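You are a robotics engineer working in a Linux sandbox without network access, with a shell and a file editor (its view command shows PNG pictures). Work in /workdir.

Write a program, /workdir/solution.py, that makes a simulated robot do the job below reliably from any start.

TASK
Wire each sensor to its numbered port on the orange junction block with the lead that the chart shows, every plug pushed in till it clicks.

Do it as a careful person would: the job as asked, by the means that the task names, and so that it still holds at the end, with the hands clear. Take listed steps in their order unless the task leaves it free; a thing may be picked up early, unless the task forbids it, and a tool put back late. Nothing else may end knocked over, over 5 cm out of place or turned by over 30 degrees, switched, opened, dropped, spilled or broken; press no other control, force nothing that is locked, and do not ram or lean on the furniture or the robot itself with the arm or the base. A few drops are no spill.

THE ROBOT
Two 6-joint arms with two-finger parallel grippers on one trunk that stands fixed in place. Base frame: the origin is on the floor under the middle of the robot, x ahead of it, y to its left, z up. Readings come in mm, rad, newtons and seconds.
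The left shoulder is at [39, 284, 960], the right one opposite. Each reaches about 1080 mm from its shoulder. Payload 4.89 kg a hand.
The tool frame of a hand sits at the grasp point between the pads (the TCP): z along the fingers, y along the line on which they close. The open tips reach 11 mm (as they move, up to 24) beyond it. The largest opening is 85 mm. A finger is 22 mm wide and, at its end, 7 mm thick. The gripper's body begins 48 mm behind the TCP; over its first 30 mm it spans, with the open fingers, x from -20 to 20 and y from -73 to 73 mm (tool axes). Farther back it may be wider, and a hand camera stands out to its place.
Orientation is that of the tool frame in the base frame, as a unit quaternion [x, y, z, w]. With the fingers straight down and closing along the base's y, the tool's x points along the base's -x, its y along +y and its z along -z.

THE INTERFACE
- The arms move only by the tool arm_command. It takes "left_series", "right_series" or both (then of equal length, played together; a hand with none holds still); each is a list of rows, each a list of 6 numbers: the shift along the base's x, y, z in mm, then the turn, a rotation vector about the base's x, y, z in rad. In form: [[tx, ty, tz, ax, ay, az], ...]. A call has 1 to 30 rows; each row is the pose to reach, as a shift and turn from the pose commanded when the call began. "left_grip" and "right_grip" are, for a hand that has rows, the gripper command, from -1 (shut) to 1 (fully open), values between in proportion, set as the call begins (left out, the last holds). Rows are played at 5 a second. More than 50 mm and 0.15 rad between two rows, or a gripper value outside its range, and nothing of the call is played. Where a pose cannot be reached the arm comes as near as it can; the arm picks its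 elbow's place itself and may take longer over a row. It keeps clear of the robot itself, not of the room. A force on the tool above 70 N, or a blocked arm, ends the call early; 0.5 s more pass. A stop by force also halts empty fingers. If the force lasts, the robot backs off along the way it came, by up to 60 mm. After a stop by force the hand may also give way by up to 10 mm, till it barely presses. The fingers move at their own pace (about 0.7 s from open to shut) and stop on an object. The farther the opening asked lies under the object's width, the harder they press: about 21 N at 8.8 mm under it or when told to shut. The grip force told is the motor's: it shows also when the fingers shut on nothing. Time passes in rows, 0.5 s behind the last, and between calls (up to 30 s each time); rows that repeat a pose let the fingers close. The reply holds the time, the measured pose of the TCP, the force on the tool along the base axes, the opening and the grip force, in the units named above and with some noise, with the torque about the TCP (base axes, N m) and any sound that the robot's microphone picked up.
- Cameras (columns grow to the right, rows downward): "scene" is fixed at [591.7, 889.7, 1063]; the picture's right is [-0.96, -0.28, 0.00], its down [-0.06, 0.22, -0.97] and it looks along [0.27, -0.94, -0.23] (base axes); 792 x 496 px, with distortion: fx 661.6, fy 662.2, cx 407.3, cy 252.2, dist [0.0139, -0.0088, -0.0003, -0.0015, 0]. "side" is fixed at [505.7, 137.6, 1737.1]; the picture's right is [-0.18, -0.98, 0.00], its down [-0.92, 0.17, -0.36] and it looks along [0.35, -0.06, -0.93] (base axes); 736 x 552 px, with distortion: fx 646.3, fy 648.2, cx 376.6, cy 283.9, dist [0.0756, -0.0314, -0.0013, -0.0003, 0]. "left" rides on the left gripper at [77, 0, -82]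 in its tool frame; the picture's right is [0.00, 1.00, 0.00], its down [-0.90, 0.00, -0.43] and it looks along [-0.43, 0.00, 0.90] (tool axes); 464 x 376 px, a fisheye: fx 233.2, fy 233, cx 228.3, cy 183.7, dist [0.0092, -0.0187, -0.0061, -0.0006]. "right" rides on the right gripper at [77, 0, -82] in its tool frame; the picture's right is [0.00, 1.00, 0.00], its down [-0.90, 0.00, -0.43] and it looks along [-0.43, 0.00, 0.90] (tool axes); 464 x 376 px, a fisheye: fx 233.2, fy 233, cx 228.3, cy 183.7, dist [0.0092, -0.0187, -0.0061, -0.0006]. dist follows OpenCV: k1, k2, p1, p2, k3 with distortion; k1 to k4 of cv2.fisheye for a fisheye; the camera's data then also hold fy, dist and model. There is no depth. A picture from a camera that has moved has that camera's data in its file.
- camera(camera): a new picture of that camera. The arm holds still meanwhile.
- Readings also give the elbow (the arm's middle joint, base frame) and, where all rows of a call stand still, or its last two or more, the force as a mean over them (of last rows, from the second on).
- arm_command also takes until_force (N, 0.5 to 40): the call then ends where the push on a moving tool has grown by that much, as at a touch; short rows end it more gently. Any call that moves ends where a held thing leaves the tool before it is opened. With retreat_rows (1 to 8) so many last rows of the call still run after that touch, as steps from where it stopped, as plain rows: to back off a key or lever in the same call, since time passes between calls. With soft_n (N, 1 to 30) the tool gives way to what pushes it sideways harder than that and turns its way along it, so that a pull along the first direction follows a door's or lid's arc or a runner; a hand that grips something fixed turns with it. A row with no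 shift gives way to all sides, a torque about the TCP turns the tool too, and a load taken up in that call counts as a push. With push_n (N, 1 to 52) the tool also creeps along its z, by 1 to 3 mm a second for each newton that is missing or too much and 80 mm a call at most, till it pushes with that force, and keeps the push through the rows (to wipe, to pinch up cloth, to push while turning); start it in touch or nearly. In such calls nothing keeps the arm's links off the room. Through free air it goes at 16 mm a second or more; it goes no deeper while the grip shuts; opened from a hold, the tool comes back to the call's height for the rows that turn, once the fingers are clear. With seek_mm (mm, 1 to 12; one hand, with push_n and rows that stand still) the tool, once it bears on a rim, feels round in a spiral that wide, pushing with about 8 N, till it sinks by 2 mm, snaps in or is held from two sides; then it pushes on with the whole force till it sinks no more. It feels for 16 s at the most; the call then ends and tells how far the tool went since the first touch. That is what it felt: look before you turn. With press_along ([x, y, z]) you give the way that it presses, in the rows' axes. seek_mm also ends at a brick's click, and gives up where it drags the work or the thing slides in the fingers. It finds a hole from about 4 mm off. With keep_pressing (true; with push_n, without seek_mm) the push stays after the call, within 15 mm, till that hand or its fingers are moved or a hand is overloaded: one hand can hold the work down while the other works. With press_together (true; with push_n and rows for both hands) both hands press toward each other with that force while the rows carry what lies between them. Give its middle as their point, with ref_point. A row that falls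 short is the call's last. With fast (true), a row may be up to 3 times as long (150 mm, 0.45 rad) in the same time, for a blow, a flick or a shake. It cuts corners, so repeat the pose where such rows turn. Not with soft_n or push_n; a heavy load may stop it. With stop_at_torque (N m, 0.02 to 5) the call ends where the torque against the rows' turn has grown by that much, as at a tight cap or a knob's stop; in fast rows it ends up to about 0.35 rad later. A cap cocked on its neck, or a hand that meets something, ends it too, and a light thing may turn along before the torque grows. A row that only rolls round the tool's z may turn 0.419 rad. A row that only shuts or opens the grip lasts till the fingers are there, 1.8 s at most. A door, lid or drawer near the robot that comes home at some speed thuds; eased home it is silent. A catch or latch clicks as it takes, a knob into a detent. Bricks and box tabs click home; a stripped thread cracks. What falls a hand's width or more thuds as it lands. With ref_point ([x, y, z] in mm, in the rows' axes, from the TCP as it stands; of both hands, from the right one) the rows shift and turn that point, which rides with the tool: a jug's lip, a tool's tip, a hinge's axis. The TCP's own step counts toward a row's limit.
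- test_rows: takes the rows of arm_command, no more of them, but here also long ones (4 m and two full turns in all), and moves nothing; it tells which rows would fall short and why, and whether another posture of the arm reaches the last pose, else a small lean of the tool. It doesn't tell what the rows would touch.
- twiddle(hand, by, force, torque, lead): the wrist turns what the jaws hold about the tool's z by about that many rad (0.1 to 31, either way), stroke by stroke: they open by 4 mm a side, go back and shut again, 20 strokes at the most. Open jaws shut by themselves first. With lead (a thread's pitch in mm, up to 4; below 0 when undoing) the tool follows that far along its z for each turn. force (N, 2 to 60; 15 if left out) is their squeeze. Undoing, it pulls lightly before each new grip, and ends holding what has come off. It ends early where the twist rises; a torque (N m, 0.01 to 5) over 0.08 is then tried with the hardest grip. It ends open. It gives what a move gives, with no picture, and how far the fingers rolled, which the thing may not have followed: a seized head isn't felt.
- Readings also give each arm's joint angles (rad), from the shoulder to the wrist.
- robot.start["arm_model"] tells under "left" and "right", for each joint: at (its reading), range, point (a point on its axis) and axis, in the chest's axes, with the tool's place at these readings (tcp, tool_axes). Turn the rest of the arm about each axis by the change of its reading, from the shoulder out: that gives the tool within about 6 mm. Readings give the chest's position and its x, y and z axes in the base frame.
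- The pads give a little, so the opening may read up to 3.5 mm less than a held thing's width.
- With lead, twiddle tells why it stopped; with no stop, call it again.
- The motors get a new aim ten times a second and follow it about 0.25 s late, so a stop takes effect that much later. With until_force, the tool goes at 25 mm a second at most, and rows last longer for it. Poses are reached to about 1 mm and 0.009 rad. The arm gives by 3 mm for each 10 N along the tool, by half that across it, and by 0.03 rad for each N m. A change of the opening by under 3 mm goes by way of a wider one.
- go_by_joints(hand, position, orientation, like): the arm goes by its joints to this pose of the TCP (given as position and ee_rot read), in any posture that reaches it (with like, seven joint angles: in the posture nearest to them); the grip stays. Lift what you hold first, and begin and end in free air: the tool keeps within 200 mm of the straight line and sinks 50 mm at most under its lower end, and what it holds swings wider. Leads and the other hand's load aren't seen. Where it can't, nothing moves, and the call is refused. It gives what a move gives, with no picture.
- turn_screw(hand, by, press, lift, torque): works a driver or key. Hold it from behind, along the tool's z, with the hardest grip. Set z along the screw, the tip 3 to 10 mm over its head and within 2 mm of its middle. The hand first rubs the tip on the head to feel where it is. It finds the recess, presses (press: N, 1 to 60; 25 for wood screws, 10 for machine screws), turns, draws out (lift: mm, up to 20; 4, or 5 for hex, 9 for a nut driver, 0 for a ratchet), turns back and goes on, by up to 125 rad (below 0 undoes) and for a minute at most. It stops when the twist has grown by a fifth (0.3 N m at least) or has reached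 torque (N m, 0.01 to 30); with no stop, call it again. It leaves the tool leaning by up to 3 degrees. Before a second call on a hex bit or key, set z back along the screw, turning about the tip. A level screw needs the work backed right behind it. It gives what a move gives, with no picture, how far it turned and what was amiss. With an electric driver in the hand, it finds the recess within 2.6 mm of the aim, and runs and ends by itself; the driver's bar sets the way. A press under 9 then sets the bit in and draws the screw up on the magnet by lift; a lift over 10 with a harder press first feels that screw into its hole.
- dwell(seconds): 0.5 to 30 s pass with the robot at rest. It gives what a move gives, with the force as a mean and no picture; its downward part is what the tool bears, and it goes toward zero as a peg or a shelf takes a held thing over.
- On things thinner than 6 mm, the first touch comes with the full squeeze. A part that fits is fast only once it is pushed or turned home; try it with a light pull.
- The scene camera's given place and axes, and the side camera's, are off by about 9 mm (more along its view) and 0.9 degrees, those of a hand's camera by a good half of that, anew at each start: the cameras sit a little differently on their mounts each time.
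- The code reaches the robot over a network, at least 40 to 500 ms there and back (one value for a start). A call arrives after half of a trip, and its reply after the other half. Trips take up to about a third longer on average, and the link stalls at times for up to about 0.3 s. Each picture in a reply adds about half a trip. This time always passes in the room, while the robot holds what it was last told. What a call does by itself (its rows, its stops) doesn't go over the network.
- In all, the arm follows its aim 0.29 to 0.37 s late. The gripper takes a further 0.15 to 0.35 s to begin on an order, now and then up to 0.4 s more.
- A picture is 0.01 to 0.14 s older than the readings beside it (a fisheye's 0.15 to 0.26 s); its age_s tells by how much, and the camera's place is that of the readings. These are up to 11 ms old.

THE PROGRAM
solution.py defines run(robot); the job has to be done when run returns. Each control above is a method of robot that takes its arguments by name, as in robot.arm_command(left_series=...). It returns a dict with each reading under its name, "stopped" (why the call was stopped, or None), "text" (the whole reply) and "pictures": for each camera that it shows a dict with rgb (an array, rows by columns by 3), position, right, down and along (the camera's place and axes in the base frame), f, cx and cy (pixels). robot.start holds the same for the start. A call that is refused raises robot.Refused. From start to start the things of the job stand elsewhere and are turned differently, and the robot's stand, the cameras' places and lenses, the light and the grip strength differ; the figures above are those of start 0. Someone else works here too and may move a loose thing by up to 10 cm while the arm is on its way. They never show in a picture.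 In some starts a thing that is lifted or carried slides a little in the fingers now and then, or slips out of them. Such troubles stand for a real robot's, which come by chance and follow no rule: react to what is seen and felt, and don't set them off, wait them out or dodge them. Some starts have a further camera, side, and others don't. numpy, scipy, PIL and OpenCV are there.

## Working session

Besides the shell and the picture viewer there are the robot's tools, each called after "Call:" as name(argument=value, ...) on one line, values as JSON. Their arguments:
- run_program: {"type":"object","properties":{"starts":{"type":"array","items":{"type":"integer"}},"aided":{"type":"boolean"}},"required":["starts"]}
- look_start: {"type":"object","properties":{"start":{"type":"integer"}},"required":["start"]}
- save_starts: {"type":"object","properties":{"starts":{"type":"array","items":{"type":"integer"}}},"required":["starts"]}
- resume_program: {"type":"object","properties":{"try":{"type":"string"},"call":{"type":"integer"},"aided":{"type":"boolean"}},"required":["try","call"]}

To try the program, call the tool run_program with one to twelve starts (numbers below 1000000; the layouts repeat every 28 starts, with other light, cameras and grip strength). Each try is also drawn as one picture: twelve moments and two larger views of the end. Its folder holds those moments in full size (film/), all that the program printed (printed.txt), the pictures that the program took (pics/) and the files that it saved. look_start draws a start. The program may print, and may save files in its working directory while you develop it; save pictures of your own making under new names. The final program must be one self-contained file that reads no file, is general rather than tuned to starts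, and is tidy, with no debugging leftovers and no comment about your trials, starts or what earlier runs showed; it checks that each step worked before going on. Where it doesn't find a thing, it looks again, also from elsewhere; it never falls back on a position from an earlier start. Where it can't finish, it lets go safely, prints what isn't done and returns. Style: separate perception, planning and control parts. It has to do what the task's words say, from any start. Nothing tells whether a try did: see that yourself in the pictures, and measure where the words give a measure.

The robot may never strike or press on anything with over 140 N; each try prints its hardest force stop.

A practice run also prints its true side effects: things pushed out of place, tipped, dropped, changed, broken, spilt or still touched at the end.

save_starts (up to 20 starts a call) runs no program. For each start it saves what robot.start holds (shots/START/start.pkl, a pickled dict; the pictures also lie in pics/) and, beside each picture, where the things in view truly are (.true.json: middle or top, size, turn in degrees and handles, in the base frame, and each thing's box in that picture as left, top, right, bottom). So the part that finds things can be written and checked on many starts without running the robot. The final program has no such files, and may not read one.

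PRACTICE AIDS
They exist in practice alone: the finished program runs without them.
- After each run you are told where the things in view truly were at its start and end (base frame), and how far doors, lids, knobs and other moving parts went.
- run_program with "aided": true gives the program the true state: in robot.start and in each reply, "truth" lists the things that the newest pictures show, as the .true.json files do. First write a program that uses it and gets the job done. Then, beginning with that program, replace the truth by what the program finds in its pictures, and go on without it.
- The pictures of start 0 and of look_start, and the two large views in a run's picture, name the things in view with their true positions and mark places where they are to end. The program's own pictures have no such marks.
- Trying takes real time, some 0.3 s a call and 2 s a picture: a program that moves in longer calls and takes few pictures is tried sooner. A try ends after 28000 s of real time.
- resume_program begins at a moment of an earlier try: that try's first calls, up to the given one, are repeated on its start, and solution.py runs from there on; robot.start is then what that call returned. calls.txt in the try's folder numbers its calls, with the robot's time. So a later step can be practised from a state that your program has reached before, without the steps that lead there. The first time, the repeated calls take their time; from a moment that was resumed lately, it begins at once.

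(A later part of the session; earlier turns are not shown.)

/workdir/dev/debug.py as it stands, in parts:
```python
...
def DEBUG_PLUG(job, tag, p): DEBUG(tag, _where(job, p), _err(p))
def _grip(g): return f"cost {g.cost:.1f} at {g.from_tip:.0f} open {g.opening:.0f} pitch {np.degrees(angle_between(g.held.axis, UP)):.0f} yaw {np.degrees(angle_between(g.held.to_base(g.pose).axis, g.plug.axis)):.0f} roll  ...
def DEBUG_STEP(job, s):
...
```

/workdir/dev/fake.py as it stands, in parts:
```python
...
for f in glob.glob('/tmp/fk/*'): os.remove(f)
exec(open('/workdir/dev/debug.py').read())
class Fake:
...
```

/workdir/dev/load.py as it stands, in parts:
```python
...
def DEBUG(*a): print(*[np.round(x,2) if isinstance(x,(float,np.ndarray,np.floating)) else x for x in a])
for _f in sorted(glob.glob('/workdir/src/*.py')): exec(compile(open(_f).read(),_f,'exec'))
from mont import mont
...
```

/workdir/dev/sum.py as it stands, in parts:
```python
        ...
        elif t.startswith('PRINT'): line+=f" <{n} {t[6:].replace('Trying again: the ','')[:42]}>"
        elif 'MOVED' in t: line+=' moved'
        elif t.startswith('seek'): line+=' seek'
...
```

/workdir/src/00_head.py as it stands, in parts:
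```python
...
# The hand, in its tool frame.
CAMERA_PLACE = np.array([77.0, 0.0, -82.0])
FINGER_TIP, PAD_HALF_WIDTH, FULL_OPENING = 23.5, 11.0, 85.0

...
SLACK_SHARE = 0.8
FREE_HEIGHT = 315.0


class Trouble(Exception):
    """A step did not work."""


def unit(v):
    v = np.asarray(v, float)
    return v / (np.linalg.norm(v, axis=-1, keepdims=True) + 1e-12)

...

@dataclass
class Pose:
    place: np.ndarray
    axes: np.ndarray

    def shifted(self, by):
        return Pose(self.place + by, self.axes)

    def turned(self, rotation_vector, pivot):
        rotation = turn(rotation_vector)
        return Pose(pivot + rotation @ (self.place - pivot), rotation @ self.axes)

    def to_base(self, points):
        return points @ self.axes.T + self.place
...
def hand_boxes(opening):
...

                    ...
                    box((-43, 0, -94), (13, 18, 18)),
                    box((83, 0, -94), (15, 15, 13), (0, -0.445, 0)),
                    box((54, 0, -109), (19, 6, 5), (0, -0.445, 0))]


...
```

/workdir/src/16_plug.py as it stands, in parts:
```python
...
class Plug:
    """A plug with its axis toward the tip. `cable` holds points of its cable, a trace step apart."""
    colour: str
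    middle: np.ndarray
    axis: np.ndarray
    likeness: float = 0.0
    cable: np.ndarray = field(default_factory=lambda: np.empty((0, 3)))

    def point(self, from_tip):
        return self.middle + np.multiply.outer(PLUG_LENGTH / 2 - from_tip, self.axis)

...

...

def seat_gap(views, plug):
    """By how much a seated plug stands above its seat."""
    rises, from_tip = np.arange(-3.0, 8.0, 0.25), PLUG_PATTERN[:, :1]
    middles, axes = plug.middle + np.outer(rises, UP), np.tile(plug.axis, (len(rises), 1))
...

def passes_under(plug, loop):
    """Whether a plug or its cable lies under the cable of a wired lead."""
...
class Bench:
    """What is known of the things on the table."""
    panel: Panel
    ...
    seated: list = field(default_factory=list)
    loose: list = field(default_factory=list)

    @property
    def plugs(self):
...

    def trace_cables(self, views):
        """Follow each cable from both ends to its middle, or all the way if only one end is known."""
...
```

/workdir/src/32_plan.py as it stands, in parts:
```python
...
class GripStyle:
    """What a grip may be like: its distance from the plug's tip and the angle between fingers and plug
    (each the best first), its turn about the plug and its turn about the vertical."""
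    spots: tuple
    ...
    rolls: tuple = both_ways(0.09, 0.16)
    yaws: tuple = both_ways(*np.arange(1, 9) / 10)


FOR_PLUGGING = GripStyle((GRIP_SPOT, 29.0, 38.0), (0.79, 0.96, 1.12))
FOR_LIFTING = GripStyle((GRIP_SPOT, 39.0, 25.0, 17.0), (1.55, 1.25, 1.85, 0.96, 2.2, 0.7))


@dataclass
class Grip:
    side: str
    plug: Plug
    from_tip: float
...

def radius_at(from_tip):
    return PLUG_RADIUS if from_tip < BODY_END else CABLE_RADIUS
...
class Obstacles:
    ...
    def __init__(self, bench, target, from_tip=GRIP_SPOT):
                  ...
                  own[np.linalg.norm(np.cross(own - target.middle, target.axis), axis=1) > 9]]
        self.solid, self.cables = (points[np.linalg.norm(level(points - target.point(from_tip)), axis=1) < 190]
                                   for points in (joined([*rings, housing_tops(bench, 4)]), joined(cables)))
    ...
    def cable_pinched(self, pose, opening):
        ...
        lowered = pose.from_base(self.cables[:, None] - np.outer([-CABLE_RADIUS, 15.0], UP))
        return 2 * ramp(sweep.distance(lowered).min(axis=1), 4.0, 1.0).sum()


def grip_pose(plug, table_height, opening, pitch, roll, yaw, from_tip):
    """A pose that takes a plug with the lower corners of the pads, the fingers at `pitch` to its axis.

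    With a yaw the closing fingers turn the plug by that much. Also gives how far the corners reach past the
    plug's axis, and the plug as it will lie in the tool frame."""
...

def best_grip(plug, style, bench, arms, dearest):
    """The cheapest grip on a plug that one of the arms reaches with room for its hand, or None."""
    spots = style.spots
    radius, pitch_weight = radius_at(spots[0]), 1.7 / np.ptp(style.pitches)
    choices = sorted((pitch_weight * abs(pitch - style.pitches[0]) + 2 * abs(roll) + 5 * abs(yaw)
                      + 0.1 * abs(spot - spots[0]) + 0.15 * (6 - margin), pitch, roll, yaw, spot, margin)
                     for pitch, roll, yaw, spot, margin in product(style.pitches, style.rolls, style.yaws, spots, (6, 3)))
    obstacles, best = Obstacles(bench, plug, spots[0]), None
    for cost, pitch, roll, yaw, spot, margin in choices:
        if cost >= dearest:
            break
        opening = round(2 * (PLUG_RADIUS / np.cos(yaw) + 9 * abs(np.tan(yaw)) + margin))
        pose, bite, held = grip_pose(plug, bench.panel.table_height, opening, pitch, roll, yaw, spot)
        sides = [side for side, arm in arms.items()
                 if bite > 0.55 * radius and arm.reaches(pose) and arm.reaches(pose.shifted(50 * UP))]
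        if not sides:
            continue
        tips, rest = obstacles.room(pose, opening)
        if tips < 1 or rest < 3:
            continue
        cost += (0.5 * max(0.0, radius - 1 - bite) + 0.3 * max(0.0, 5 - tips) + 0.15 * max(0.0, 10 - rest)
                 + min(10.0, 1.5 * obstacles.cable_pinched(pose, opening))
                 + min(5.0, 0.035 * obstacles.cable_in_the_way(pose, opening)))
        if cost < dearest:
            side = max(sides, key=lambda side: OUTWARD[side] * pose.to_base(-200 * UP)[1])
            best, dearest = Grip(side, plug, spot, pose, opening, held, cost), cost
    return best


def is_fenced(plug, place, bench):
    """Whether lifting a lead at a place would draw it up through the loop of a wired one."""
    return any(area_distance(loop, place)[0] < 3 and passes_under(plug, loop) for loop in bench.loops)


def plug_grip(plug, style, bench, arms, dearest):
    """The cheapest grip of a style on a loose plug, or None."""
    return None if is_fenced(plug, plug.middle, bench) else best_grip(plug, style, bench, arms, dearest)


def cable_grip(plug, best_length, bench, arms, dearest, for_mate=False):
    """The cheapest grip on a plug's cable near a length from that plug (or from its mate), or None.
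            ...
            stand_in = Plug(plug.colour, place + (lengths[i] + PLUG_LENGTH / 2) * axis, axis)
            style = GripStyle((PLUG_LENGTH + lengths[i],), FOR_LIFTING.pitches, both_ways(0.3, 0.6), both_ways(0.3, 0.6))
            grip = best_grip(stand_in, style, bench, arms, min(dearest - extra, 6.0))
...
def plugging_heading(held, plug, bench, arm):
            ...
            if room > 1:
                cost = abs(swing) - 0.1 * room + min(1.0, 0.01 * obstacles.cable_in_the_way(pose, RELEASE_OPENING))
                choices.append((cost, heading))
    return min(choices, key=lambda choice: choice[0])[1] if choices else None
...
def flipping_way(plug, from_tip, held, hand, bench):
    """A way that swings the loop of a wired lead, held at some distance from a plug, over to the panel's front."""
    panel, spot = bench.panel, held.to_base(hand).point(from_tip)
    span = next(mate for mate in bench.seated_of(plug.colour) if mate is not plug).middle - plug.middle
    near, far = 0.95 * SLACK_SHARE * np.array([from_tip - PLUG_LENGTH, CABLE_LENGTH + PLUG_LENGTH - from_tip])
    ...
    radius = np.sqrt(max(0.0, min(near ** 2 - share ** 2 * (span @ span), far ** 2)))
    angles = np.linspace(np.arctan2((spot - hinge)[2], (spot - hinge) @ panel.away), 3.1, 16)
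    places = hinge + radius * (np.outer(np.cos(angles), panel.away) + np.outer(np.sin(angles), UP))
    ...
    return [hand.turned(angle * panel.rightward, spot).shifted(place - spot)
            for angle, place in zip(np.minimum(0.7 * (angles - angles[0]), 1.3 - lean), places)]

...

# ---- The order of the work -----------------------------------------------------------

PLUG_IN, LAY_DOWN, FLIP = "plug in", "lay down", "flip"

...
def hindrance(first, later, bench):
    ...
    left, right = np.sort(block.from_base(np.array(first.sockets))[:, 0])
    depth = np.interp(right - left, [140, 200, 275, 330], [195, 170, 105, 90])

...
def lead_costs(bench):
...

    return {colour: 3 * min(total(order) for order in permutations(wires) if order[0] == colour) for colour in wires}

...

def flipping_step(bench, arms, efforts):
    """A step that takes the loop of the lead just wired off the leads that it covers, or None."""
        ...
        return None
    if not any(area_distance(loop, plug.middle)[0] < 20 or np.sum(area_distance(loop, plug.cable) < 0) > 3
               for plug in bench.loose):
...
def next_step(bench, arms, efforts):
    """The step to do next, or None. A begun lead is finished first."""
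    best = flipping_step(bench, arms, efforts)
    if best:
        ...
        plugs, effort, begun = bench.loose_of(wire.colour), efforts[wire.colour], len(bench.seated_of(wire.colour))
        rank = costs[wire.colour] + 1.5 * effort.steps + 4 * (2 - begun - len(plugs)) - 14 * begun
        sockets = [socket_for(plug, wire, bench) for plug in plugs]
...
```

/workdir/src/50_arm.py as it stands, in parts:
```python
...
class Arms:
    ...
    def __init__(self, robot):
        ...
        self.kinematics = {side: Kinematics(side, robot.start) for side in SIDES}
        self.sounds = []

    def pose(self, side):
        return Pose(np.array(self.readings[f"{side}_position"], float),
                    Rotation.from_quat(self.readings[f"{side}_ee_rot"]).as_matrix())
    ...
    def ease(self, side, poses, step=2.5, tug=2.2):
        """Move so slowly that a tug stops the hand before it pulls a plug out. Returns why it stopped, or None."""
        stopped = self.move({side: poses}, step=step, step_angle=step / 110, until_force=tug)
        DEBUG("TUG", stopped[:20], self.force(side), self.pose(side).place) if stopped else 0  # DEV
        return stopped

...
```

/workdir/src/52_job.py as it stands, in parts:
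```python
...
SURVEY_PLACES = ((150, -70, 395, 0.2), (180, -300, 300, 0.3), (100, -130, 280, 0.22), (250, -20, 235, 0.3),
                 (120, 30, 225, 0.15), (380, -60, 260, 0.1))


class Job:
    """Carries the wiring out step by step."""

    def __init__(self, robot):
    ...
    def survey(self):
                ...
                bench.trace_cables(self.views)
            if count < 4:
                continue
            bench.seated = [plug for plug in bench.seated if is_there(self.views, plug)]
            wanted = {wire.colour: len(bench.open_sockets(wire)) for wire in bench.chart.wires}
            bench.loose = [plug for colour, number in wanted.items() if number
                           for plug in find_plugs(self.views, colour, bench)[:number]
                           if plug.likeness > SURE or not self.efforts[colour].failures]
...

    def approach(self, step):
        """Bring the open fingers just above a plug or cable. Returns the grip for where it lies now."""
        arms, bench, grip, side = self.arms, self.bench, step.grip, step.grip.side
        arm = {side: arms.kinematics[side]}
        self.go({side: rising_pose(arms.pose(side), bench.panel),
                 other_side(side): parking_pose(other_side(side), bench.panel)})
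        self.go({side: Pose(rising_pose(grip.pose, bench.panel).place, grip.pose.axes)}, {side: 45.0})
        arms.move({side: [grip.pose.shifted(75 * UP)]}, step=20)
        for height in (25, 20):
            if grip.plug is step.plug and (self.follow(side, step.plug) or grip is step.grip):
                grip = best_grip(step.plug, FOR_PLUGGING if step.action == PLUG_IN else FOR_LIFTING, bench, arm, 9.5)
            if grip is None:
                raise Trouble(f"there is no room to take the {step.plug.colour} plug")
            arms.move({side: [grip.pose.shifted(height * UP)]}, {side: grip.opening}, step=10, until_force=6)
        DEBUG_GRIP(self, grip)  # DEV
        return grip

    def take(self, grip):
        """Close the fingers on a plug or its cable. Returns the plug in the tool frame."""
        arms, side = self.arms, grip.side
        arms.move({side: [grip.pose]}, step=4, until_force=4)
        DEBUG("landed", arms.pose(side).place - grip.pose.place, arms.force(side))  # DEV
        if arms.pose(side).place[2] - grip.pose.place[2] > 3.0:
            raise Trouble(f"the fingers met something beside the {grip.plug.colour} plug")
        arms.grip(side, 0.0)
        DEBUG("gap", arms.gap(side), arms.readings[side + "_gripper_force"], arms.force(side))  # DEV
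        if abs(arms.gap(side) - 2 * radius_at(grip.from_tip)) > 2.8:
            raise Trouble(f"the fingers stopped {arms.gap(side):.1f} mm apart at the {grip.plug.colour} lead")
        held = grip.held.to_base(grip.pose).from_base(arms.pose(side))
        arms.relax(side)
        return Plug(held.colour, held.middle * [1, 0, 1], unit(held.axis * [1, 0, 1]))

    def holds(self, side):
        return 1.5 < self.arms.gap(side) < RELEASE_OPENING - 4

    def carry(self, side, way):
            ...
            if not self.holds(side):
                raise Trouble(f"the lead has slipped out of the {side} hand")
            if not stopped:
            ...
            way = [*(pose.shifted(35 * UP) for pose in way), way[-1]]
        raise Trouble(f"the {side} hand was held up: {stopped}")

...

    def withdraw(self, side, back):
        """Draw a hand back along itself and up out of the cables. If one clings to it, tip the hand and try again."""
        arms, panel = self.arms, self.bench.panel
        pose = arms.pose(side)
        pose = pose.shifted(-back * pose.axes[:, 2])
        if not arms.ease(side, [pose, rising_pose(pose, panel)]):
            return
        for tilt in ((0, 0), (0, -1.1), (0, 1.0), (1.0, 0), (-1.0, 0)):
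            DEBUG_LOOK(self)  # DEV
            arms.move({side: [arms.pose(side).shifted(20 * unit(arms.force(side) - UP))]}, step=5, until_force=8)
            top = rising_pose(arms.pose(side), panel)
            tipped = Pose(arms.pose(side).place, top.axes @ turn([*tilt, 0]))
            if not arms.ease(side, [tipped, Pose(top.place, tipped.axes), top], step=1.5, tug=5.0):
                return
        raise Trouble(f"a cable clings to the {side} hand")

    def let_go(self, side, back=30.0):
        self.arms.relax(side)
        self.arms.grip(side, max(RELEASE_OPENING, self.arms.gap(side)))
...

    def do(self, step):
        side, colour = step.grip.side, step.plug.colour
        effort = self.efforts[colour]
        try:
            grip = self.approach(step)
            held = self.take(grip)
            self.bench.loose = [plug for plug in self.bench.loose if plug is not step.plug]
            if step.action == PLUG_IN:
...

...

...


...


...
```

```bash
cd /workdir && cp -r src tmp/src_v3 && cat > tmp/ed1.py <<'E'
exec(open('/workdir/dev/ed.py').read())
H,P,L,A,J=('/workdir/src/'+n for n in ('00_head.py','16_plug.py','32_plan.py','50_arm.py','52_job.py'))
sub(H,'''CAMERA_PLACE = np.array([77.0, 0.0, -82.0])
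''','''CAMERA_PLACE, CAMERA_BODY, PALM = np.array([[77.0, 0.0, -82.0], [83.0, 0.0, -94.0], [0.0, 0.0, -90.0]])
''')
sub(H,'box((83, 0, -94), (15, 15, 13)','box(CAMERA_BODY, (15, 15, 13)')
sub(H,'''    """A step did not work."""
''','''    """A step did not work."""


class Slip(Trouble):
    """A lead has slipped out of the fingers."""
''')

# perception
sub(P,'''    """A plug with its axis toward the tip. `cable` holds points of its cable, a trace step apart."""''',
'''    """A plug with its axis toward the tip. `cable` holds points of its cable, a trace step apart.

    Of a seated plug, `rise` is how far above its seat it last appeared."""''')
sub(P,'''np.empty((0, 3)))

    def point''','''np.empty((0, 3)))
    rise: float = None

    def point''')
sub(P,'''def seat_gap(views, plug):
    """By how much a seated plug stands above its seat."""
    rises, from_tip = np.arange(-3.0, 8.0, 0.25), PLUG_PATTERN[:, :1]''','''def seat_rise(views, plug):
    """How far above its seat a seated plug appears. Only a change of this, seen from the same places, is exact."""
    rises, from_tip = np.arange(-3.0, 12.0, 0.25), PLUG_PATTERN[:, :1]''')
between(P,'def passes_under','@dataclass\nclass Bench','''def passes_under(plug, lead, least_depth):
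    """Whether a plug or its cable lies under the cable of another lead, given as its plugs."""
    own = joined([plug.point(np.arange(0.0, PLUG_LENGTH, 3)), cable_points([plug.cable])])
    offsets = cable_points(end.cable for end in lead)[:, None] - own
    return bool(np.any((np.linalg.norm(offsets[..., :2], axis=-1) < 3) & (offsets[..., 2] > least_depth)))


''')
sub(P,'''    """What is known of the things on the table."""''','''    """What is known of the things on the table. The strained plugs are seated ones that have been drawn up a little."""''')
sub(P,'''    loose: list = field(default_factory=list)
''','''    loose: list = field(default_factory=list)
    strained: list = field(default_factory=list)
''')
sub(P,'''    def trace_cables(self, views):''','''    def check_seats(self, views, tugged):
        """Forget the plugs that have left their sockets and note those that have risen, more readily after a tug."""
        self.seated = [plug for plug in self.seated if is_there(views, plug)]
        strained = []
        for plug in self.seated:
            before, plug.rise = plug.rise, seat_rise(views, plug)
            if plug in self.strained or (tugged if before is None else plug.rise - before > (1.4 if tugged else 3.4)):
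                strained.append(plug)
        self.strained = strained

    def trace_cables(self, views):''')

# planning
sub(L,'''    (each the best first), its turn about the plug and its turn about the vertical."""''',
'''    (each the best first), its turn about the plug, its turn about the vertical, and how far the fingers
    nudge the plug sideways before they land."""''')
sub(L,'''np.arange(1, 9) / 10)
''','''np.arange(1, 9) / 10)
    nudges: tuple = both_ways(9.0, 14.0)

    def choices(self):
        """Rows of cost, pitch, roll, yaw, nudge, distance from the tip and room beside the plug, the cheapest first."""
        turns = {*product(self.rolls, self.yaws, [0.0]), *product([0.0], self.yaws[:7], self.nudges)}
        return sorted((1.7 * abs(pitch - self.pitches[0]) / np.ptp(self.pitches) + 2 * abs(roll) + 5 * abs(yaw)
                       + 0.5 * np.sqrt(abs(nudge)) + 0.1 * abs(spot - self.spots[0]) + 0.15 * (6 - margin),
                       pitch, roll, yaw, nudge, spot, margin)
                      for pitch, (roll, yaw, nudge), spot, margin in product(self.pitches, turns, self.spots, (6, 3)))
''')
between(L,'@dataclass\nclass Grip:','def radius_at','''@dataclass
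class Grip:
    """`way` is the last poses of the open hand, `held` the plug as it will lie in the tool frame."""
    side: str
    plug: Plug
    from_tip: float
    way: list
    opening: float
    held: Plug
    cost: float = 0.0


''')
sub(L,'''sweep.distance(lowered).min(axis=1), 4.0, 1.0).sum()
''','''sweep.distance(lowered).min(axis=1), 4.0, 1.0).sum()

    def camera_caught(self, pose):
        """How likely the camera, which is a hook on its stalk, dips under a cable as the hand comes down to a pose."""
        offsets = self.cables - pose.to_base(CAMERA_BODY)
        return (ramp(offsets[:, 2], 5.0, 20.0) * ramp(np.linalg.norm(level(offsets), axis=1), 50.0, 25.0)).max(initial=0.0)
''')
sub(L,'axis=1) < 190]','axis=1) < 200]')
between(L,'def best_grip','def plug_grip','''def best_grip(plug, style, bench, arms, dearest):
    """The cheapest grip on a plug that one of the arms reaches with room for its hand, or None."""
    radius, obstacles, best = radius_at(style.spots[0]), Obstacles(bench, plug, style.spots[0]), None
    for cost, pitch, roll, yaw, nudge, spot, margin in style.choices():
        if cost >= dearest:
            break
        opening = round(2 * (PLUG_RADIUS / np.cos(yaw) + 9 * abs(np.tan(yaw)) + margin))
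        pose, bite, held = grip_pose(plug, bench.panel.table_height, opening, pitch, roll, yaw, spot)
        aside, over_cable = nudge * level(pose.axes[:, 1]), 3 * CABLE_RADIUS * UP
        way = [pose.shifted(by) for by in (over_cable, over_cable + aside, aside)] if nudge else [pose]
        sides = [side for side, arm in arms.items()
                 if bite > 0.55 * radius and arm.reaches(way[-1]) and arm.reaches(pose.shifted(50 * UP))]
        if not sides:
            continue
        tips, rest = np.min([obstacles.room(each, opening) for each in way[::2]], axis=0)
        if tips < 1 or rest < 3:
            continue
        cost += (0.5 * max(0.0, radius - 1 - bite) + 0.3 * max(0.0, 5 - tips) + 0.15 * max(0.0, 10 - rest)
                 + min(10.0, 1.5 * obstacles.cable_pinched(way[-1], opening))
                 + min(5.0, 0.035 * obstacles.cable_in_the_way(way[-1], opening)) + 3 * obstacles.camera_caught(pose))
        if cost < dearest:
            best, dearest = Grip(nearest_side(sides, pose), plug, spot, way, opening, held, cost), cost
    return best


def nearest_side(sides, pose):
    return max(sides, key=lambda side: OUTWARD[side] * pose.to_base(-200 * UP)[1])


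def is_fenced(plug, place, bench):
    """Whether lifting a lead at a place would draw it up through the loop of another one."""
    for wire in bench.chart.wires:
        lead = bench.seated_of(wire.colour) + bench.loose_of(wire.colour)
        if (lead and wire.colour != plug.colour and area_distance(lead, place)[0] < 3
                and passes_under(plug, lead, 4.0 if bench.open_sockets(wire) else -3.0)):
            return True
    return False


''')
sub(L,'both_ways(0.3, 0.6), both_ways(0.3, 0.6))','both_ways(0.3, 0.6), both_ways(0.3, 0.6), ())')
sub(L,'''                cost = abs(swing) - 0.1 * room + min(1.0, 0.01 * obstacles.cable_in_the_way(pose, RELEASE_OPENING))
                choices.append((cost, heading))''','''                brushed = min(1.0, 0.01 * obstacles.cable_in_the_way(pose, RELEASE_OPENING))
                choices.append((abs(swing) - 0.1 * room + brushed + 2.5 * obstacles.camera_caught(pose), heading))''')
sub(L,'''(spot - hinge) @ panel.away), 3.1, 16)''','''(spot - hinge) @ panel.away), np.pi + dip, 18)''')
sub(L,'''    angles = np.linspace(np.arctan2((spot''','''    dip = np.arctan2(hinge[2] - panel.table_height - 20, radius)
    angles = np.linspace(np.arctan2((spot''')
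sub(L,'1.3 - lean), places)]','1.0 - lean), places)]')
sub(L,'''over to the panel's front."""''','''over to the panel's front.

    It ends just above the table, since the loop springs back a good deal."""''')
sub(L,'''# ---- The order of the work''','''def freeing_way(hand, tilt, panel):
    """A way that tips a hand with a cable on it and slackens that, by taking the camera over the sockets, then rises."""
    upright = rising_pose(hand, panel).axes
    tipped = hand.turned(turn_between(hand.axes, upright @ turn([*tilt, 0.0])), hand.to_base(PALM))
    depth = (tipped.to_base(CAMERA_BODY if tilt[1] < 0 else PALM) - panel.block.place) @ panel.away
    lowest = tipped.to_base(hand_points(RELEASE_OPENING))[:, 2].min() - panel.block.place[2]
    slack = tipped.shifted(max(0.0, 70 - lowest) * UP - depth * panel.away)
    top = rising_pose(slack, panel)
    return [slack, Pose(top.place, slack.axes), top]


# ---- The order of the work''')
sub(L,'PLUG_IN, LAY_DOWN, FLIP = "plug in", "lay down", "flip"','PLUG_IN, PRESS, LAY_DOWN, FLIP = "plug in", "press again", "lay down", "flip"')
sub(L,'[195, 170, 105, 90]','[195, 170, 130, 120]')
sub(L,'{colour: 3 * min(','{colour: 8 * min(')
between(L,'def flipping_step','    if not any(area','''def pressing_step(bench, arms):
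    """A step that presses a strained plug home again, or None."""
    for plug in bench.strained:
        held = usual_hold(plug.colour)
        for side in sorted(arms, key=lambda side: -OUTWARD[side] * plug.middle[1]):
            heading = plugging_heading(held, plug, bench, arms[side])
            if heading is not None:
                pose = plugging_pose(held, plug.tip + 2 * UP, heading)
                return Step(PRESS, plug, Grip(side, plug, GRIP_SPOT, [pose.shifted(-35 * pose.axes[:, 2]), pose],
                                              RELEASE_OPENING, held))
    return None


def flipping_step(bench, arms, efforts):
    """A step that takes the loop of the lead just wired off the leads that it covers, or None.

    A loop between sockets far apart is left alone: it would spring back."""
    loop = bench.seated_of(bench.seated[-1].colour) if bench.seated else []
    if len(loop) < 2 or efforts[loop[0].colour].steps > 1:
        return None
    if np.linalg.norm(loop[0].middle - loop[1].middle) > CABLE_LENGTH / 2:
        return None
''')
sub(L,'best = flipping_step(bench, arms, efforts)','best = pressing_step(bench, arms) or flipping_step(bench, arms, efforts)')
sub(L,'+ 1.5 * effort.steps + 4 * (2 - begun - len(plugs)) - 14 * begun','+ 5 * max(0, effort.steps - 3) + 4 * (2 - begun - len(plugs)) - 25 * begun')

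# control
sub(A,'''        self.sounds = []

    def pose''','''        self.sounds = []
        self.tugged = False

    def pose''')
sub(A,'''until_force=tug)
''','''until_force=tug)
        self.tugged |= stopped is not None
''')
sub(J,'''            if count < 4:
                continue
            bench.seated = [plug for plug in bench.seated if is_there(self.views, plug)]
''','''            if count < 4:
                continue
            if count == 4:
                bench.check_seats(self.views, self.arms.tugged)
                self.arms.tugged = False
''')
between(J,'    def approach','    def holds','''    def approach(self, step):
        """Bring the open fingers just above a plug or cable. Returns the grip for where it lies now."""
        arms, bench, grip, side = self.arms, self.bench, step.grip, step.grip.side
        arm, loose = {side: arms.kinematics[side]}, grip.plug in bench.loose
        self.go({side: rising_pose(arms.pose(side), bench.panel),
                 other_side(side): parking_pose(other_side(side), bench.panel)})
        self.go({side: Pose(rising_pose(grip.way[0], bench.panel).place, grip.way[0].axes)},
                {side: 45.0 if loose else grip.opening})
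        arms.move({side: [grip.way[0].shifted(75 * UP)]}, step=20)
        for height in (25, 20):
            if loose and (self.follow(side, step.plug) or grip is step.grip):
                grip = best_grip(step.plug, FOR_PLUGGING if step.action == PLUG_IN else FOR_LIFTING, bench, arm, 9.5)
            if grip is None:
                raise Trouble(f"there is no room to take the {step.plug.colour} plug")
            arms.move({side: [grip.way[0].shifted(height * UP)]}, {side: grip.opening}, step=10, until_force=6)
        DEBUG_GRIP(self, grip)  # DEV
        return grip

    def take(self, grip):
        """Close the fingers on a plug or its cable. Returns the plug in the tool frame."""
        arms, side, goal = self.arms, grip.side, grip.way[-1]
        for pose in grip.way:
            arms.move({side: [pose]}, step=4, until_force=4)
            DEBUG("landed", arms.pose(side).place - pose.place, arms.force(side))  # DEV
            if arms.pose(side).place[2] - pose.place[2] > 3.0:
                raise Trouble(f"the fingers met something beside the {grip.plug.colour} plug")
        arms.grip(side, 0.0)
        DEBUG("gap", arms.gap(side), arms.readings[side + "_gripper_force"], arms.force(side))  # DEV
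        if abs(arms.gap(side) - 2 * radius_at(grip.from_tip)) > 2.8:
            raise Trouble(f"the fingers stopped {arms.gap(side):.1f} mm apart at the {grip.plug.colour} lead")
        held = grip.held.to_base(goal).from_base(arms.pose(side))
        arms.relax(side)
        return Plug(held.colour, held.middle * [1, 0, 1], unit(held.axis * [1, 0, 1]))

''')
sub(J,'raise Trouble(f"the lead has slipped','raise Slip(f"the lead has slipped')
sub(J,'''raise Trouble(f"the {side} hand was held up: {stopped}")''','''raise Trouble(f"the {side} hand was held up")''')
between(J,'    def withdraw','    def let_go','''    def withdraw(self, side, back):
        """Draw a hand back along itself and up out of the cables. If one clings to it, tip it off in several ways."""
        arms, panel = self.arms, self.bench.panel
        pose = arms.pose(side)
        pose = pose.shifted(-back * pose.axes[:, 2])
        if not arms.ease(side, [pose, rising_pose(pose, panel)]):
            return
        for tilt, opening in FREEING_TRIES:
            DEBUG_LOOK(self)  # DEV
            slack, *rise = freeing_way(arms.pose(side), tilt, panel)
            arms.ease(side, [slack], step=2.0, tug=4.0)
            arms.grip(side, opening)
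            if not arms.ease(side, [Pose(level(arms.pose(side).place) + each.place * UP, each.axes) for each in rise],
                             step=1.8, tug=2.8):
                return
        raise Trouble(f"a cable clings to the {side} hand")

''')
sub(J,'''(380, -60, 260, 0.1))
''','''(380, -60, 260, 0.1))

# Turns about the tool's x and y, each with an opening, that tip a cable off the camera, a pad or a knuckle.
FREEING_TRIES = (((0.0, -0.8), 24.0), ((0.0, 0.0), 85.0), ((1.0, 0.0), 24.0), ((-1.0, 0.0), 24.0), ((0.0, 1.0), 24.0),
                 ((0.0, -1.4), 24.0), ((0.7, -0.9), 50.0), ((-0.7, -0.9), 12.0))
''')
between(J,'    def do(self','    def wire_all','''    def do(self, step):
        arms, bench, side, effort = self.arms, self.bench, step.grip.side, self.efforts[step.plug.colour]
        effort.steps += step.action != PRESS
        try:
            grip = self.approach(step)
            held = self.take(grip)
            bench.loose = [plug for plug in bench.loose if plug is not step.plug]
            if step.action == PLUG_IN:
                self.plug_in(grip, held, step.socket)
                effort.steps = 0
            elif step.action == PRESS:
                self.push(side, 21)
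                bench.strained.remove(step.plug)
            elif step.action == LAY_DOWN:
                self.lay_down(grip, held, step.socket)
            else:
                arms.ease(side, flipping_way(step.plug, grip.from_tip, held, arms.pose(side), bench))
            effort.failures = 0
        except Trouble as trouble:
            print(f"Trying again: {trouble}.")
            effort.failures += not isinstance(trouble, Slip)
        self.let_go(side, 100.0 if step.action == FLIP else 30.0)

''')
sub(L,'''def pressing_step(bench, arms):
    """A step that presses a strained plug home again, or None."""
    for plug in bench.strained:''','''def pressing_step(bench, arms, efforts):
    """A step that presses a strained plug home again, or None."""
    for plug in (plug for plug in bench.strained if efforts[plug.colour].failures < 2):''')
sub(L,'pressing_step(bench, arms) or','pressing_step(bench, arms, efforts) or')
between(J,'    def wire_all','def other_side','''    def wire_all(self):
        for _ in range(MOST_STEPS):
            self.survey()
            step = next_step(self.bench, self.arms.kinematics, self.efforts)
            if step is None:
                return
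            DEBUG_STEP(self, step)  # DEV
            self.do(step)

    def stand_back(self):
        self.go({side: rising_pose(self.arms.pose(side), self.bench.panel) for side in SIDES})

    def unfinished(self):
        """The colours of the leads that are not known to be home at both ends."""
        return [wire.colour for wire in self.bench.chart.wires
                if self.bench.open_sockets(wire) or any(plug.colour == wire.colour for plug in self.bench.strained)]


''')
sub(J,'''        job.wire_all()
''','''        job.wire_all()
        job.stand_back()
''')
sub(J,'job.unwired()','job.unfinished()')
sub(H,'''FREE_HEIGHT = 315.0
''','''FREE_HEIGHT = 315.0
MOST_STEPS = 32
''')
sub('/workdir/dev/debug.py','''g.held.to_base(g.pose).axis, g.plug.axis)):.0f} roll {np.degrees(g.pose.axes[2, 1]):.0f}"''','''g.held.to_base(g.way[-1]).axis, g.plug.axis)):.0f} roll {np.degrees(g.way[-1].axes[2, 1]):.0f}" + ' NUDGE' * (len(g.way) == 3)''')
sub('/workdir/dev/sum.py',"""        elif 'MOVED' in t""","""        elif t.startswith('grip') and 'NUDGE' in t: line+=' nudge'
        elif 'MOVED' in t""")
s=open('/workdir/tmp/t6.py').read().replace('g.pose','g.way[-1]').replace('g.plug.axis)):.0f}"','g.plug.axis)):.0f} way {len(g.way)}"'); open('/workdir/tmp/t6.py','w').write(s)
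E
python3 tmp/ed1.py && cat dev/fake.py dev/e6.py && python3 tmp/t6.py 012_start0:175 012_start2:201 012_start3:158 012_start5:173 012_start6:180 012_start7:178 012_start8:190 012_start9:175 011_start0:137
```

```text
# usage: fake.py RUN:n ...   smoke test: does the next step of a recorded survey with a mock robot
exec(open('/workdir/dev/load.py').read())
import builtins,traceback
os.makedirs('/tmp/fk',exist_ok=True); os.chdir('/tmp/fk')
for f in glob.glob('/tmp/fk/*'): os.remove(f)
exec(open('/workdir/dev/debug.py').read())
class Fake:
    class Refused(Exception): pass
    def __init__(s,run,n):
        s.start=pickle.load(open('/workdir/shots/0/start.pkl','rb')); s.r={k:v for k,v in s.start.items() if k!='pictures'}; s.run=run; s.rows=0
        ks=[int(f[-7:-4]) for f in sorted(glob.glob(rdir(run)+'/v*.pkl'))]
        s.P={k:pickle.load(open(f'{rdir(run)}/v{k:03d}.pkl','rb')) for k in ks if n-16<=k<=n+int(os.environ.get('W',22))}; s.stop=int(os.environ.get('STOP',0)); s.n=0; s.gap=14.4
    def camera(s,camera):
        P=Pose(np.array(s.r[camera+'_position']),Rotation.from_quat(s.r[camera+'_ee_rot']).as_matrix()).to_base(CAMERA_PLACE)
        k=min((k for k in s.P if s.P[k]['side']==camera),key=lambda k:np.linalg.norm(s.P[k]['pic']['position']-P)+k*0.01)
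        d=raw(s.run,k); return dict(pictures={camera:d['pic']},truth=d['truth'])
    def arm_command(s,**o):
        r=s.r=dict(s.r); r['stopped']=None; r['heard']=None; s.n+=1
        for side in SIDES:
            if side+'_series' in o:
                R=np.array(o[side+'_series']); assert 1<=len(R)<=30 and np.isfinite(R).all(); D=np.diff(np.vstack([np.zeros(6),R]),axis=0)
                if np.linalg.norm(D[:,:3],axis=1).max()>50 or (Rotation.from_rotvec(R[:,3:])*Rotation.from_rotvec(R[:,3:]-D[:,3:]).inv()).magnitude().max()>.15: raise s.Refused('long row')
                r[side+'_position']=r[side+'_position']+R[-1,:3]; r[side+'_ee_rot']=(Rotation.from_rotvec(R[-1,3:])*Rotation.from_quat(r[side+'_ee_rot'])).as_quat(); n=len(R)
                if side+'_grip' in o: r[side+'_finger_gap']=max(s.gap,(o[side+'_grip']+1)*42.5)
        r['clock']+=n*.2+.8
        if 'push_n' in o: r['heard']='snap'
        if s.stop and o.get('until_force',9)<3 and s.n%s.stop==0: r['stopped']='touch'
        return r
for a in sys.argv[1:]:
    name,n=a.split(':'); B,V,S=bench_of(name,int(n)); R=Fake(name,int(n)); j=Job(R); DEBUG_START(j); j.bench=B; j.mounts=S['mounts']
    t=time.time(); j.survey(); s=next_step(B,j.arms.kinematics,j.efforts)
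    if s: DEBUG_STEP(j,s); R.gap=14.4 if s.grip.from_tip<45 else 3.6; j.do(s)
    elif hasattr(j,'finish'): j.finish()
    DEBUG('done',a,time.time()-t)
os.system("grep -E 'STEP|PRINT|done|TUG|close' log.txt | cut -c1-140")


def run(robot):
    job = Job(robot); DEBUG_START(job); a = job.arms
    job.bench = Bench(Panel(Pose(np.array([800., 80, 780]), frame(UP, -LEFTWARD)), None, None, None, None), None)
    job.withdraw('left', 0.0); DEBUG_LOOK(job)
012_start0:175 {'pur': 21.6, 'bla': 14.8, 'gre': 23.3, 'yel': 23.8}
   plug in left black [-187.  155.  -33.] cost 2.3 at 33 open 20 pitch 45 yaw 0 way 3 1.0 0.2 unreach 0
012_start2:201 {'pur': 22.7, 'bla': 16.3, 'gre': 24.4, 'yel': 24.2}
   plug in left black [-222.  136.  -33.] cost 1.9 at 33 open 20 pitch 45 yaw 0 way 3 0.7 0.2 unreach 0
012_start3:158 {'pur': 21.6, 'bla': 14.8, 'gre': 20.9, 'yel': 23.8}
   plug in left black [-209.  121.  -33.] cost 0.0 at 33 open 26 pitch 45 yaw 0 way 1 0.2 0.2 unreach 0
012_start5:173 {'pur': 20.5, 'bla': 14.8, 'gre': 23.3, 'yel': 23.8}
   plug in left black [-158.  126.  -33.] cost 2.3 at 29 open 26 pitch 45 yaw 0 way 3 1.2 0.2 unreach 0
012_start6:180 {'pur': 21.6, 'bla': 15.4, 'gre': 23.3, 'yel': 24.3}
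   plug in left black [-170.  120.  -33.] cost 0.0 at 33 open 26 pitch 45 yaw 0 way 1 0.2 0.2 unreach 0
012_start7:178 {'pur': 19.4, 'bla': 14.7, 'gre': 23.4, 'yel': 23.8}
   plug in left black [-175.  118.  -33.] cost 0.0 at 33 open 26 pitch 45 yaw 0 way 1 0.2 0.2 unreach 0
012_start8:190 {'pur': 22.1, 'bla': 15.3, 'gre': 23.9, 'yel': 23.8}
   lay down left black [-206.  159.  -32.] cost 2.6 at 71 open 26 pitch 89 yaw 0 way 1 0.4 0.0 unreach 0
012_start9:175 {'pur': 17.3, 'bla': 14.8, 'gre': 22.9, 'yel': 23.8}
   plug in left black [-216.   79.  -33.] cost 1.7 at 33 open 26 pitch 45 yaw 0 way 1 0.6 0.2 unreach 1
011_start0:137 {'pur': 21.6, 'bla': 14.8, 'gre': 23.3, 'yel': 23.8}
   plug in left black [-187.  155.  -33.] cost 2.3 at 33 open 20 pitch 45 yaw 0 way 3 1.0 0.2 unreach 0
```

View /workdir/tmp/a.png

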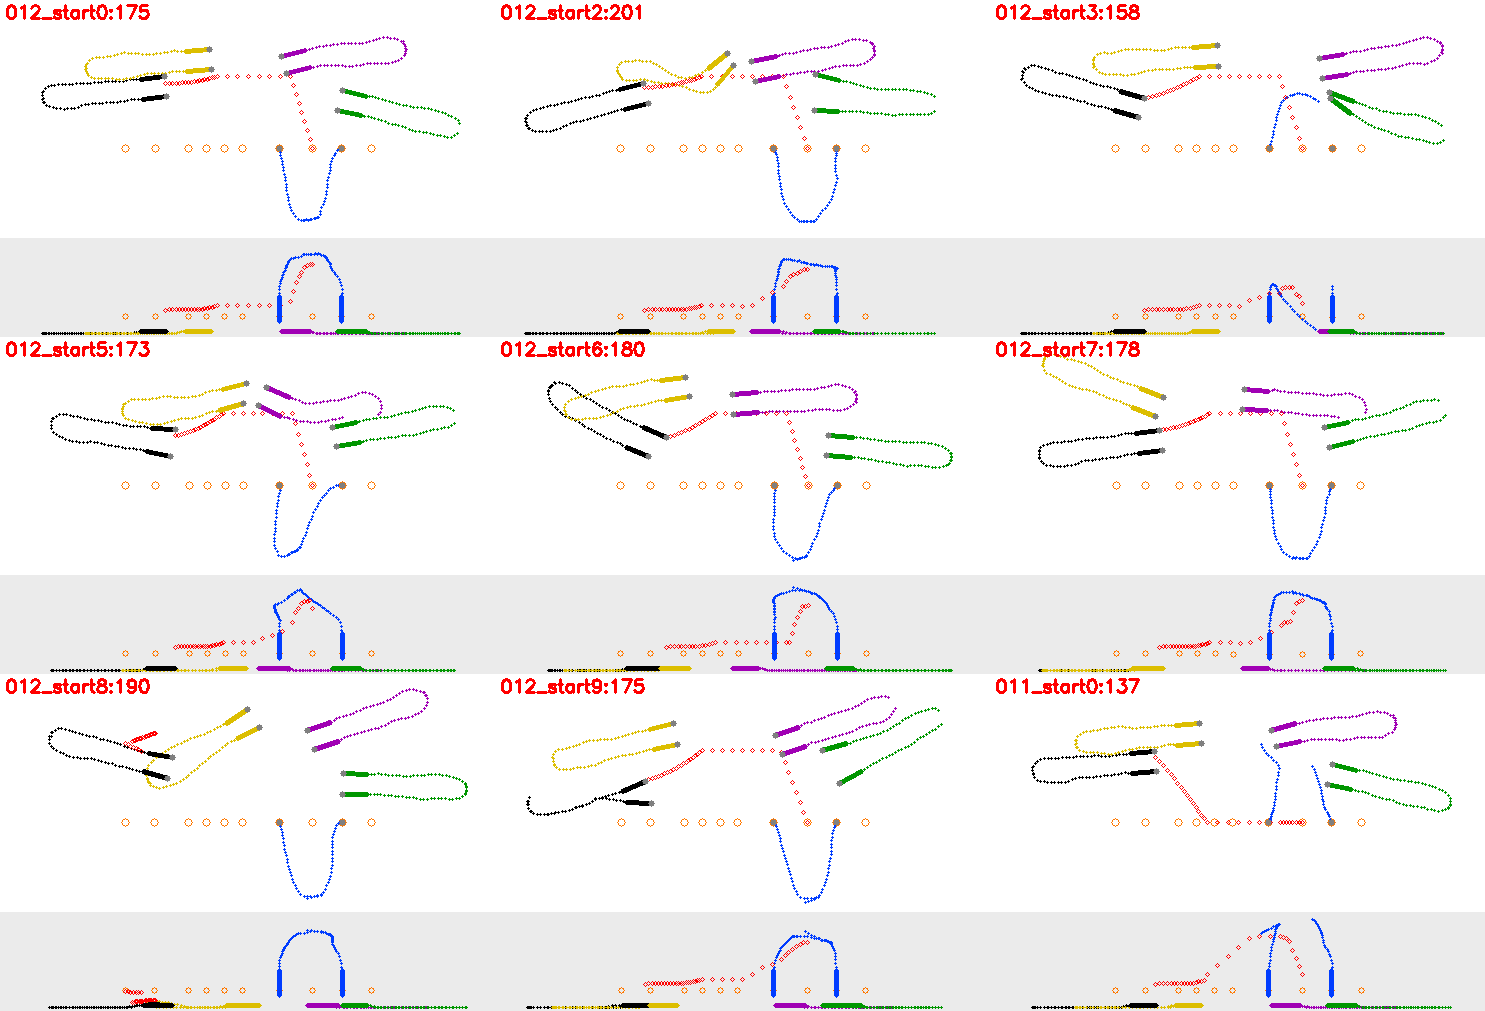

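```bash
cd /workdir && cat src/30_kin.py && cat > tmp/t10.py <<'E'
exec(open('/workdir/dev/load.py').read())
st=pickle.load(open('/workdir/shots/0/start.pkl','rb')); K={s:Kinematics(s,st) for s in SIDES}
for a in sys.argv[1:]:
    run,n=a.split(':'); B,V,S=bench_of(run,int(n)); B.trace_cables(V)
    s=[s for s in B.panel.sockets if abs(B.panel.block.from_base(s)[0]-175)<9][0]; plug=seated_plug('black',s); held=usual_hold('black'); O=Obstacles(B,plug); arm=K['left']
    o=[]
    for swing in np.arange(-7,8,2)*0.13:
        h=turn(swing*UP)@B.panel.away; p=plugging_pose(held,plug.tip,h)
        o.append(''.join(str(int(arm.reaches(p.shifted(r*UP+10*h)))) for r in (-5,75,140))+f" r{O.room(p,24)[1]:.0f} b{O.cable_in_the_way(p,24)} c{O.camera_caught(p):.1f}")
    h=plugging_heading(held,plug,B,arm)
    print(a,s.round(),round(np.arctan2(h[1],h[0]),2),' | '.join(o))
E
python3 tmp/t10.py 012_start0:175 012_start2:201 012_start5:173 012_start6:180 012_start7:178 012_start8:190 012_start9:175 012_start9:339
```

```text
# ======================================================================================
# Planning
# ======================================================================================

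class Kinematics:
    """Reach and roll limits of one arm, in the elbow-up posture that it starts in."""

    UPPER_ARM, FOREARM, SIDE_OFFSET, WRIST_LINK, HAND_LENGTH = 425.0, 392.0, 134.0, 100.0, 242.0
    LONGEST_STRETCH = 811.0
    ROLL_LIMIT = 2.98

    def __init__(self, side, start):
        self.sign = -OUTWARD[side]
        self.root = np.add(start["chest position"], start["arm_model"][side]["point"][0])

    def wrist(self, place, z):
        """The wrist's centre, the direction of the link before it, and the arm plane's normal."""
        centre = place - self.HAND_LENGTH * z
        x, y, _ = centre - self.root
        heading = np.arctan2(y, x) - self.sign * np.arcsin(min(1.0, self.SIDE_OFFSET / np.hypot(x, y)))
        across = np.array([-np.sin(heading), np.cos(heading), 0.0])
        return centre, unit(np.cross(z, across)), across

    def spare_reach(self, place, z):
        centre, link, across = self.wrist(place, z)
        span = centre - self.WRIST_LINK * link - self.root
        return self.LONGEST_STRETCH - np.linalg.norm(span - across * (span @ across))

    def roll(self, pose):
        x, _, z = pose.axes.T
        _, link, _ = self.wrist(pose.place, z)
        return np.arctan2(np.cross(x, link) @ z, -link @ x)

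    def reaches(self, pose):
        z = pose.axes[:, 2]
        if self.spare_reach(pose.place, z) < 0:
            return False
        _, _, across = self.wrist(pose.place, z)
        return abs(z @ across) < 0.95 and abs(self.roll(pose)) < self.ROLL_LIMIT

    def drawn_in(self, place, z):
        """The place itself, or the first one toward the shoulder that the arm reaches."""
        while self.spare_reach(place, z) < -0.5:
            place = place + unit(level(self.root - place + self.HAND_LENGTH * z))
        return place

    def between(self, start, end, share):
        """A pose on the straight way, rolled round the side that the last joint allows."""
        z = unit((1 - share) * start.axes[:, 2] + share * end.axes[:, 2])
        place = self.drawn_in((1 - share) * start.place + share * end.place, z)
        roll = np.clip((1 - share) * self.roll(start) + share * self.roll(end), -3.03, 3.03)
        return Pose(place, turn(roll * z) @ frame(z, -self.wrist(place, z)[1]))

    def path(self, start, goals, step, step_angle):
        """Poses through the goals that lie at most a step and a step angle apart."""
        poses = []
        for goal in goals:
            count = max(1, int(np.ceil(np.linalg.norm(goal.place - start.place) / step)))
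            for _ in range(6):
                leg = [self.between(start, goal, i / count) for i in range(count + 1)]
                excess = max(max(np.linalg.norm(b.place - a.place) / step,
                                 np.linalg.norm(turn_between(a.axes, b.axes)) / step_angle)
                             for a, b in zip(leg, leg[1:]))
                if excess <= 1.02:
                    break
                count = int(np.ceil(count * excess))
            poses += leg[1:]
            start = poses[-1]
        return poses


def camera_pose(camera_place, heading, lean):
    """The hand's pose with its camera at a place, the fingers leaning from straight down toward a heading."""
    heading = unit(level(heading))
    axes = frame(np.sin(lean) * heading - np.cos(lean) * UP, -heading)
    return Pose(camera_place - axes @ CAMERA_PLACE, axes)


def aimed_pose(target, heading, slant, distance):
    """The hand's pose that shows a target clear of the fingers, along a sight line slanted from the vertical."""
    heading = unit(level(heading))
    sight = np.sin(slant) * heading - np.cos(slant) * UP
    return camera_pose(target - distance * sight, heading, slant - 0.25)


012_start0:175 [799. -96. 780.] -0.0 111 r-7 b128 c0.0 | 111 r-3 b156 c0.8 | 111 r11 b204 c1.0 | 111 r23 b242 c1.0 | 111 r15 b210 c1.0 | 111 r5 b150 c0.8 | 111 r-6 b162 c0.0 | 110 r-7 b134 c0.0
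012_start2:201 [ 749. -196.  781.] -0.0 111 r-7 b132 c0.0 | 111 r-3 b156 c0.8 | 111 r11 b162 c1.0 | 111 r23 b152 c1.0 | 111 r15 b156 c1.0 | 111 r4 b150 c1.0 | 111 r-7 b166 c0.8 | 000 r-7 b134 c0.1
012_start5:173 [ 801. -145.  780.] 0.26 111 r-7 b200 c0.9 | 111 r-3 b184 c1.0 | 111 r11 b250 c1.0 | 111 r23 b206 c1.0 | 111 r15 b132 c0.3 | 111 r5 b100 c0.0 | 111 r-6 b138 c0.0 | 000 r-7 b114 c0.0
012_start6:180 [750. -46. 780.] -0.0 111 r-7 b144 c0.6 | 111 r-3 b168 c1.0 | 111 r11 b196 c1.0 | 111 r24 b236 c1.0 | 111 r15 b184 c1.0 | 111 r5 b142 c0.4 | 111 r-6 b148 c0.0 | 111 r-7 b140 c0.0
012_start7:178 [ 750. -195.  780.] 0.0 111 r-7 b136 c0.2 | 111 r-3 b160 c1.0 | 111 r11 b160 c1.0 | 111 r23 b192 c1.0 | 111 r15 b208 c1.0 | 111 r4 b154 c1.0 | 111 r-7 b158 c0.2 | 000 r-7 b130 c0.0
012_start8:190 [ 801. -246.  780.] 0.0 111 r-7 b124 c0.0 | 111 r-3 b148 c0.6 | 111 r12 b164 c1.0 | 111 r23 b224 c1.0 | 111 r15 b232 c1.0 | 000 r5 b168 c1.0 | 000 r-6 b166 c0.3 | 000 r-7 b136 c0.0
012_start9:175 [ 799. -195.  780.] -0.0 111 r-7 b118 c0.0 | 111 r-3 b142 c0.2 | 111 r11 b162 c1.0 | 111 r23 b202 c1.0 | 111 r15 b162 c1.0 | 111 r5 b158 c1.0 | 000 r-7 b164 c0.5 | 000 r-7 b132 c0.0
012_start9:339 [ 799. -195.  780.] -0.0 111 r-7 b114 c0.0 | 111 r-3 b136 c0.4 | 111 r11 b128 c1.0 | 111 r13 b130 c1.0 | 111 r13 b106 c1.0 | 111 r5 b134 c1.0 | 000 r-7 b142 c0.4 | 000 r-7 b120 c0.0
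```

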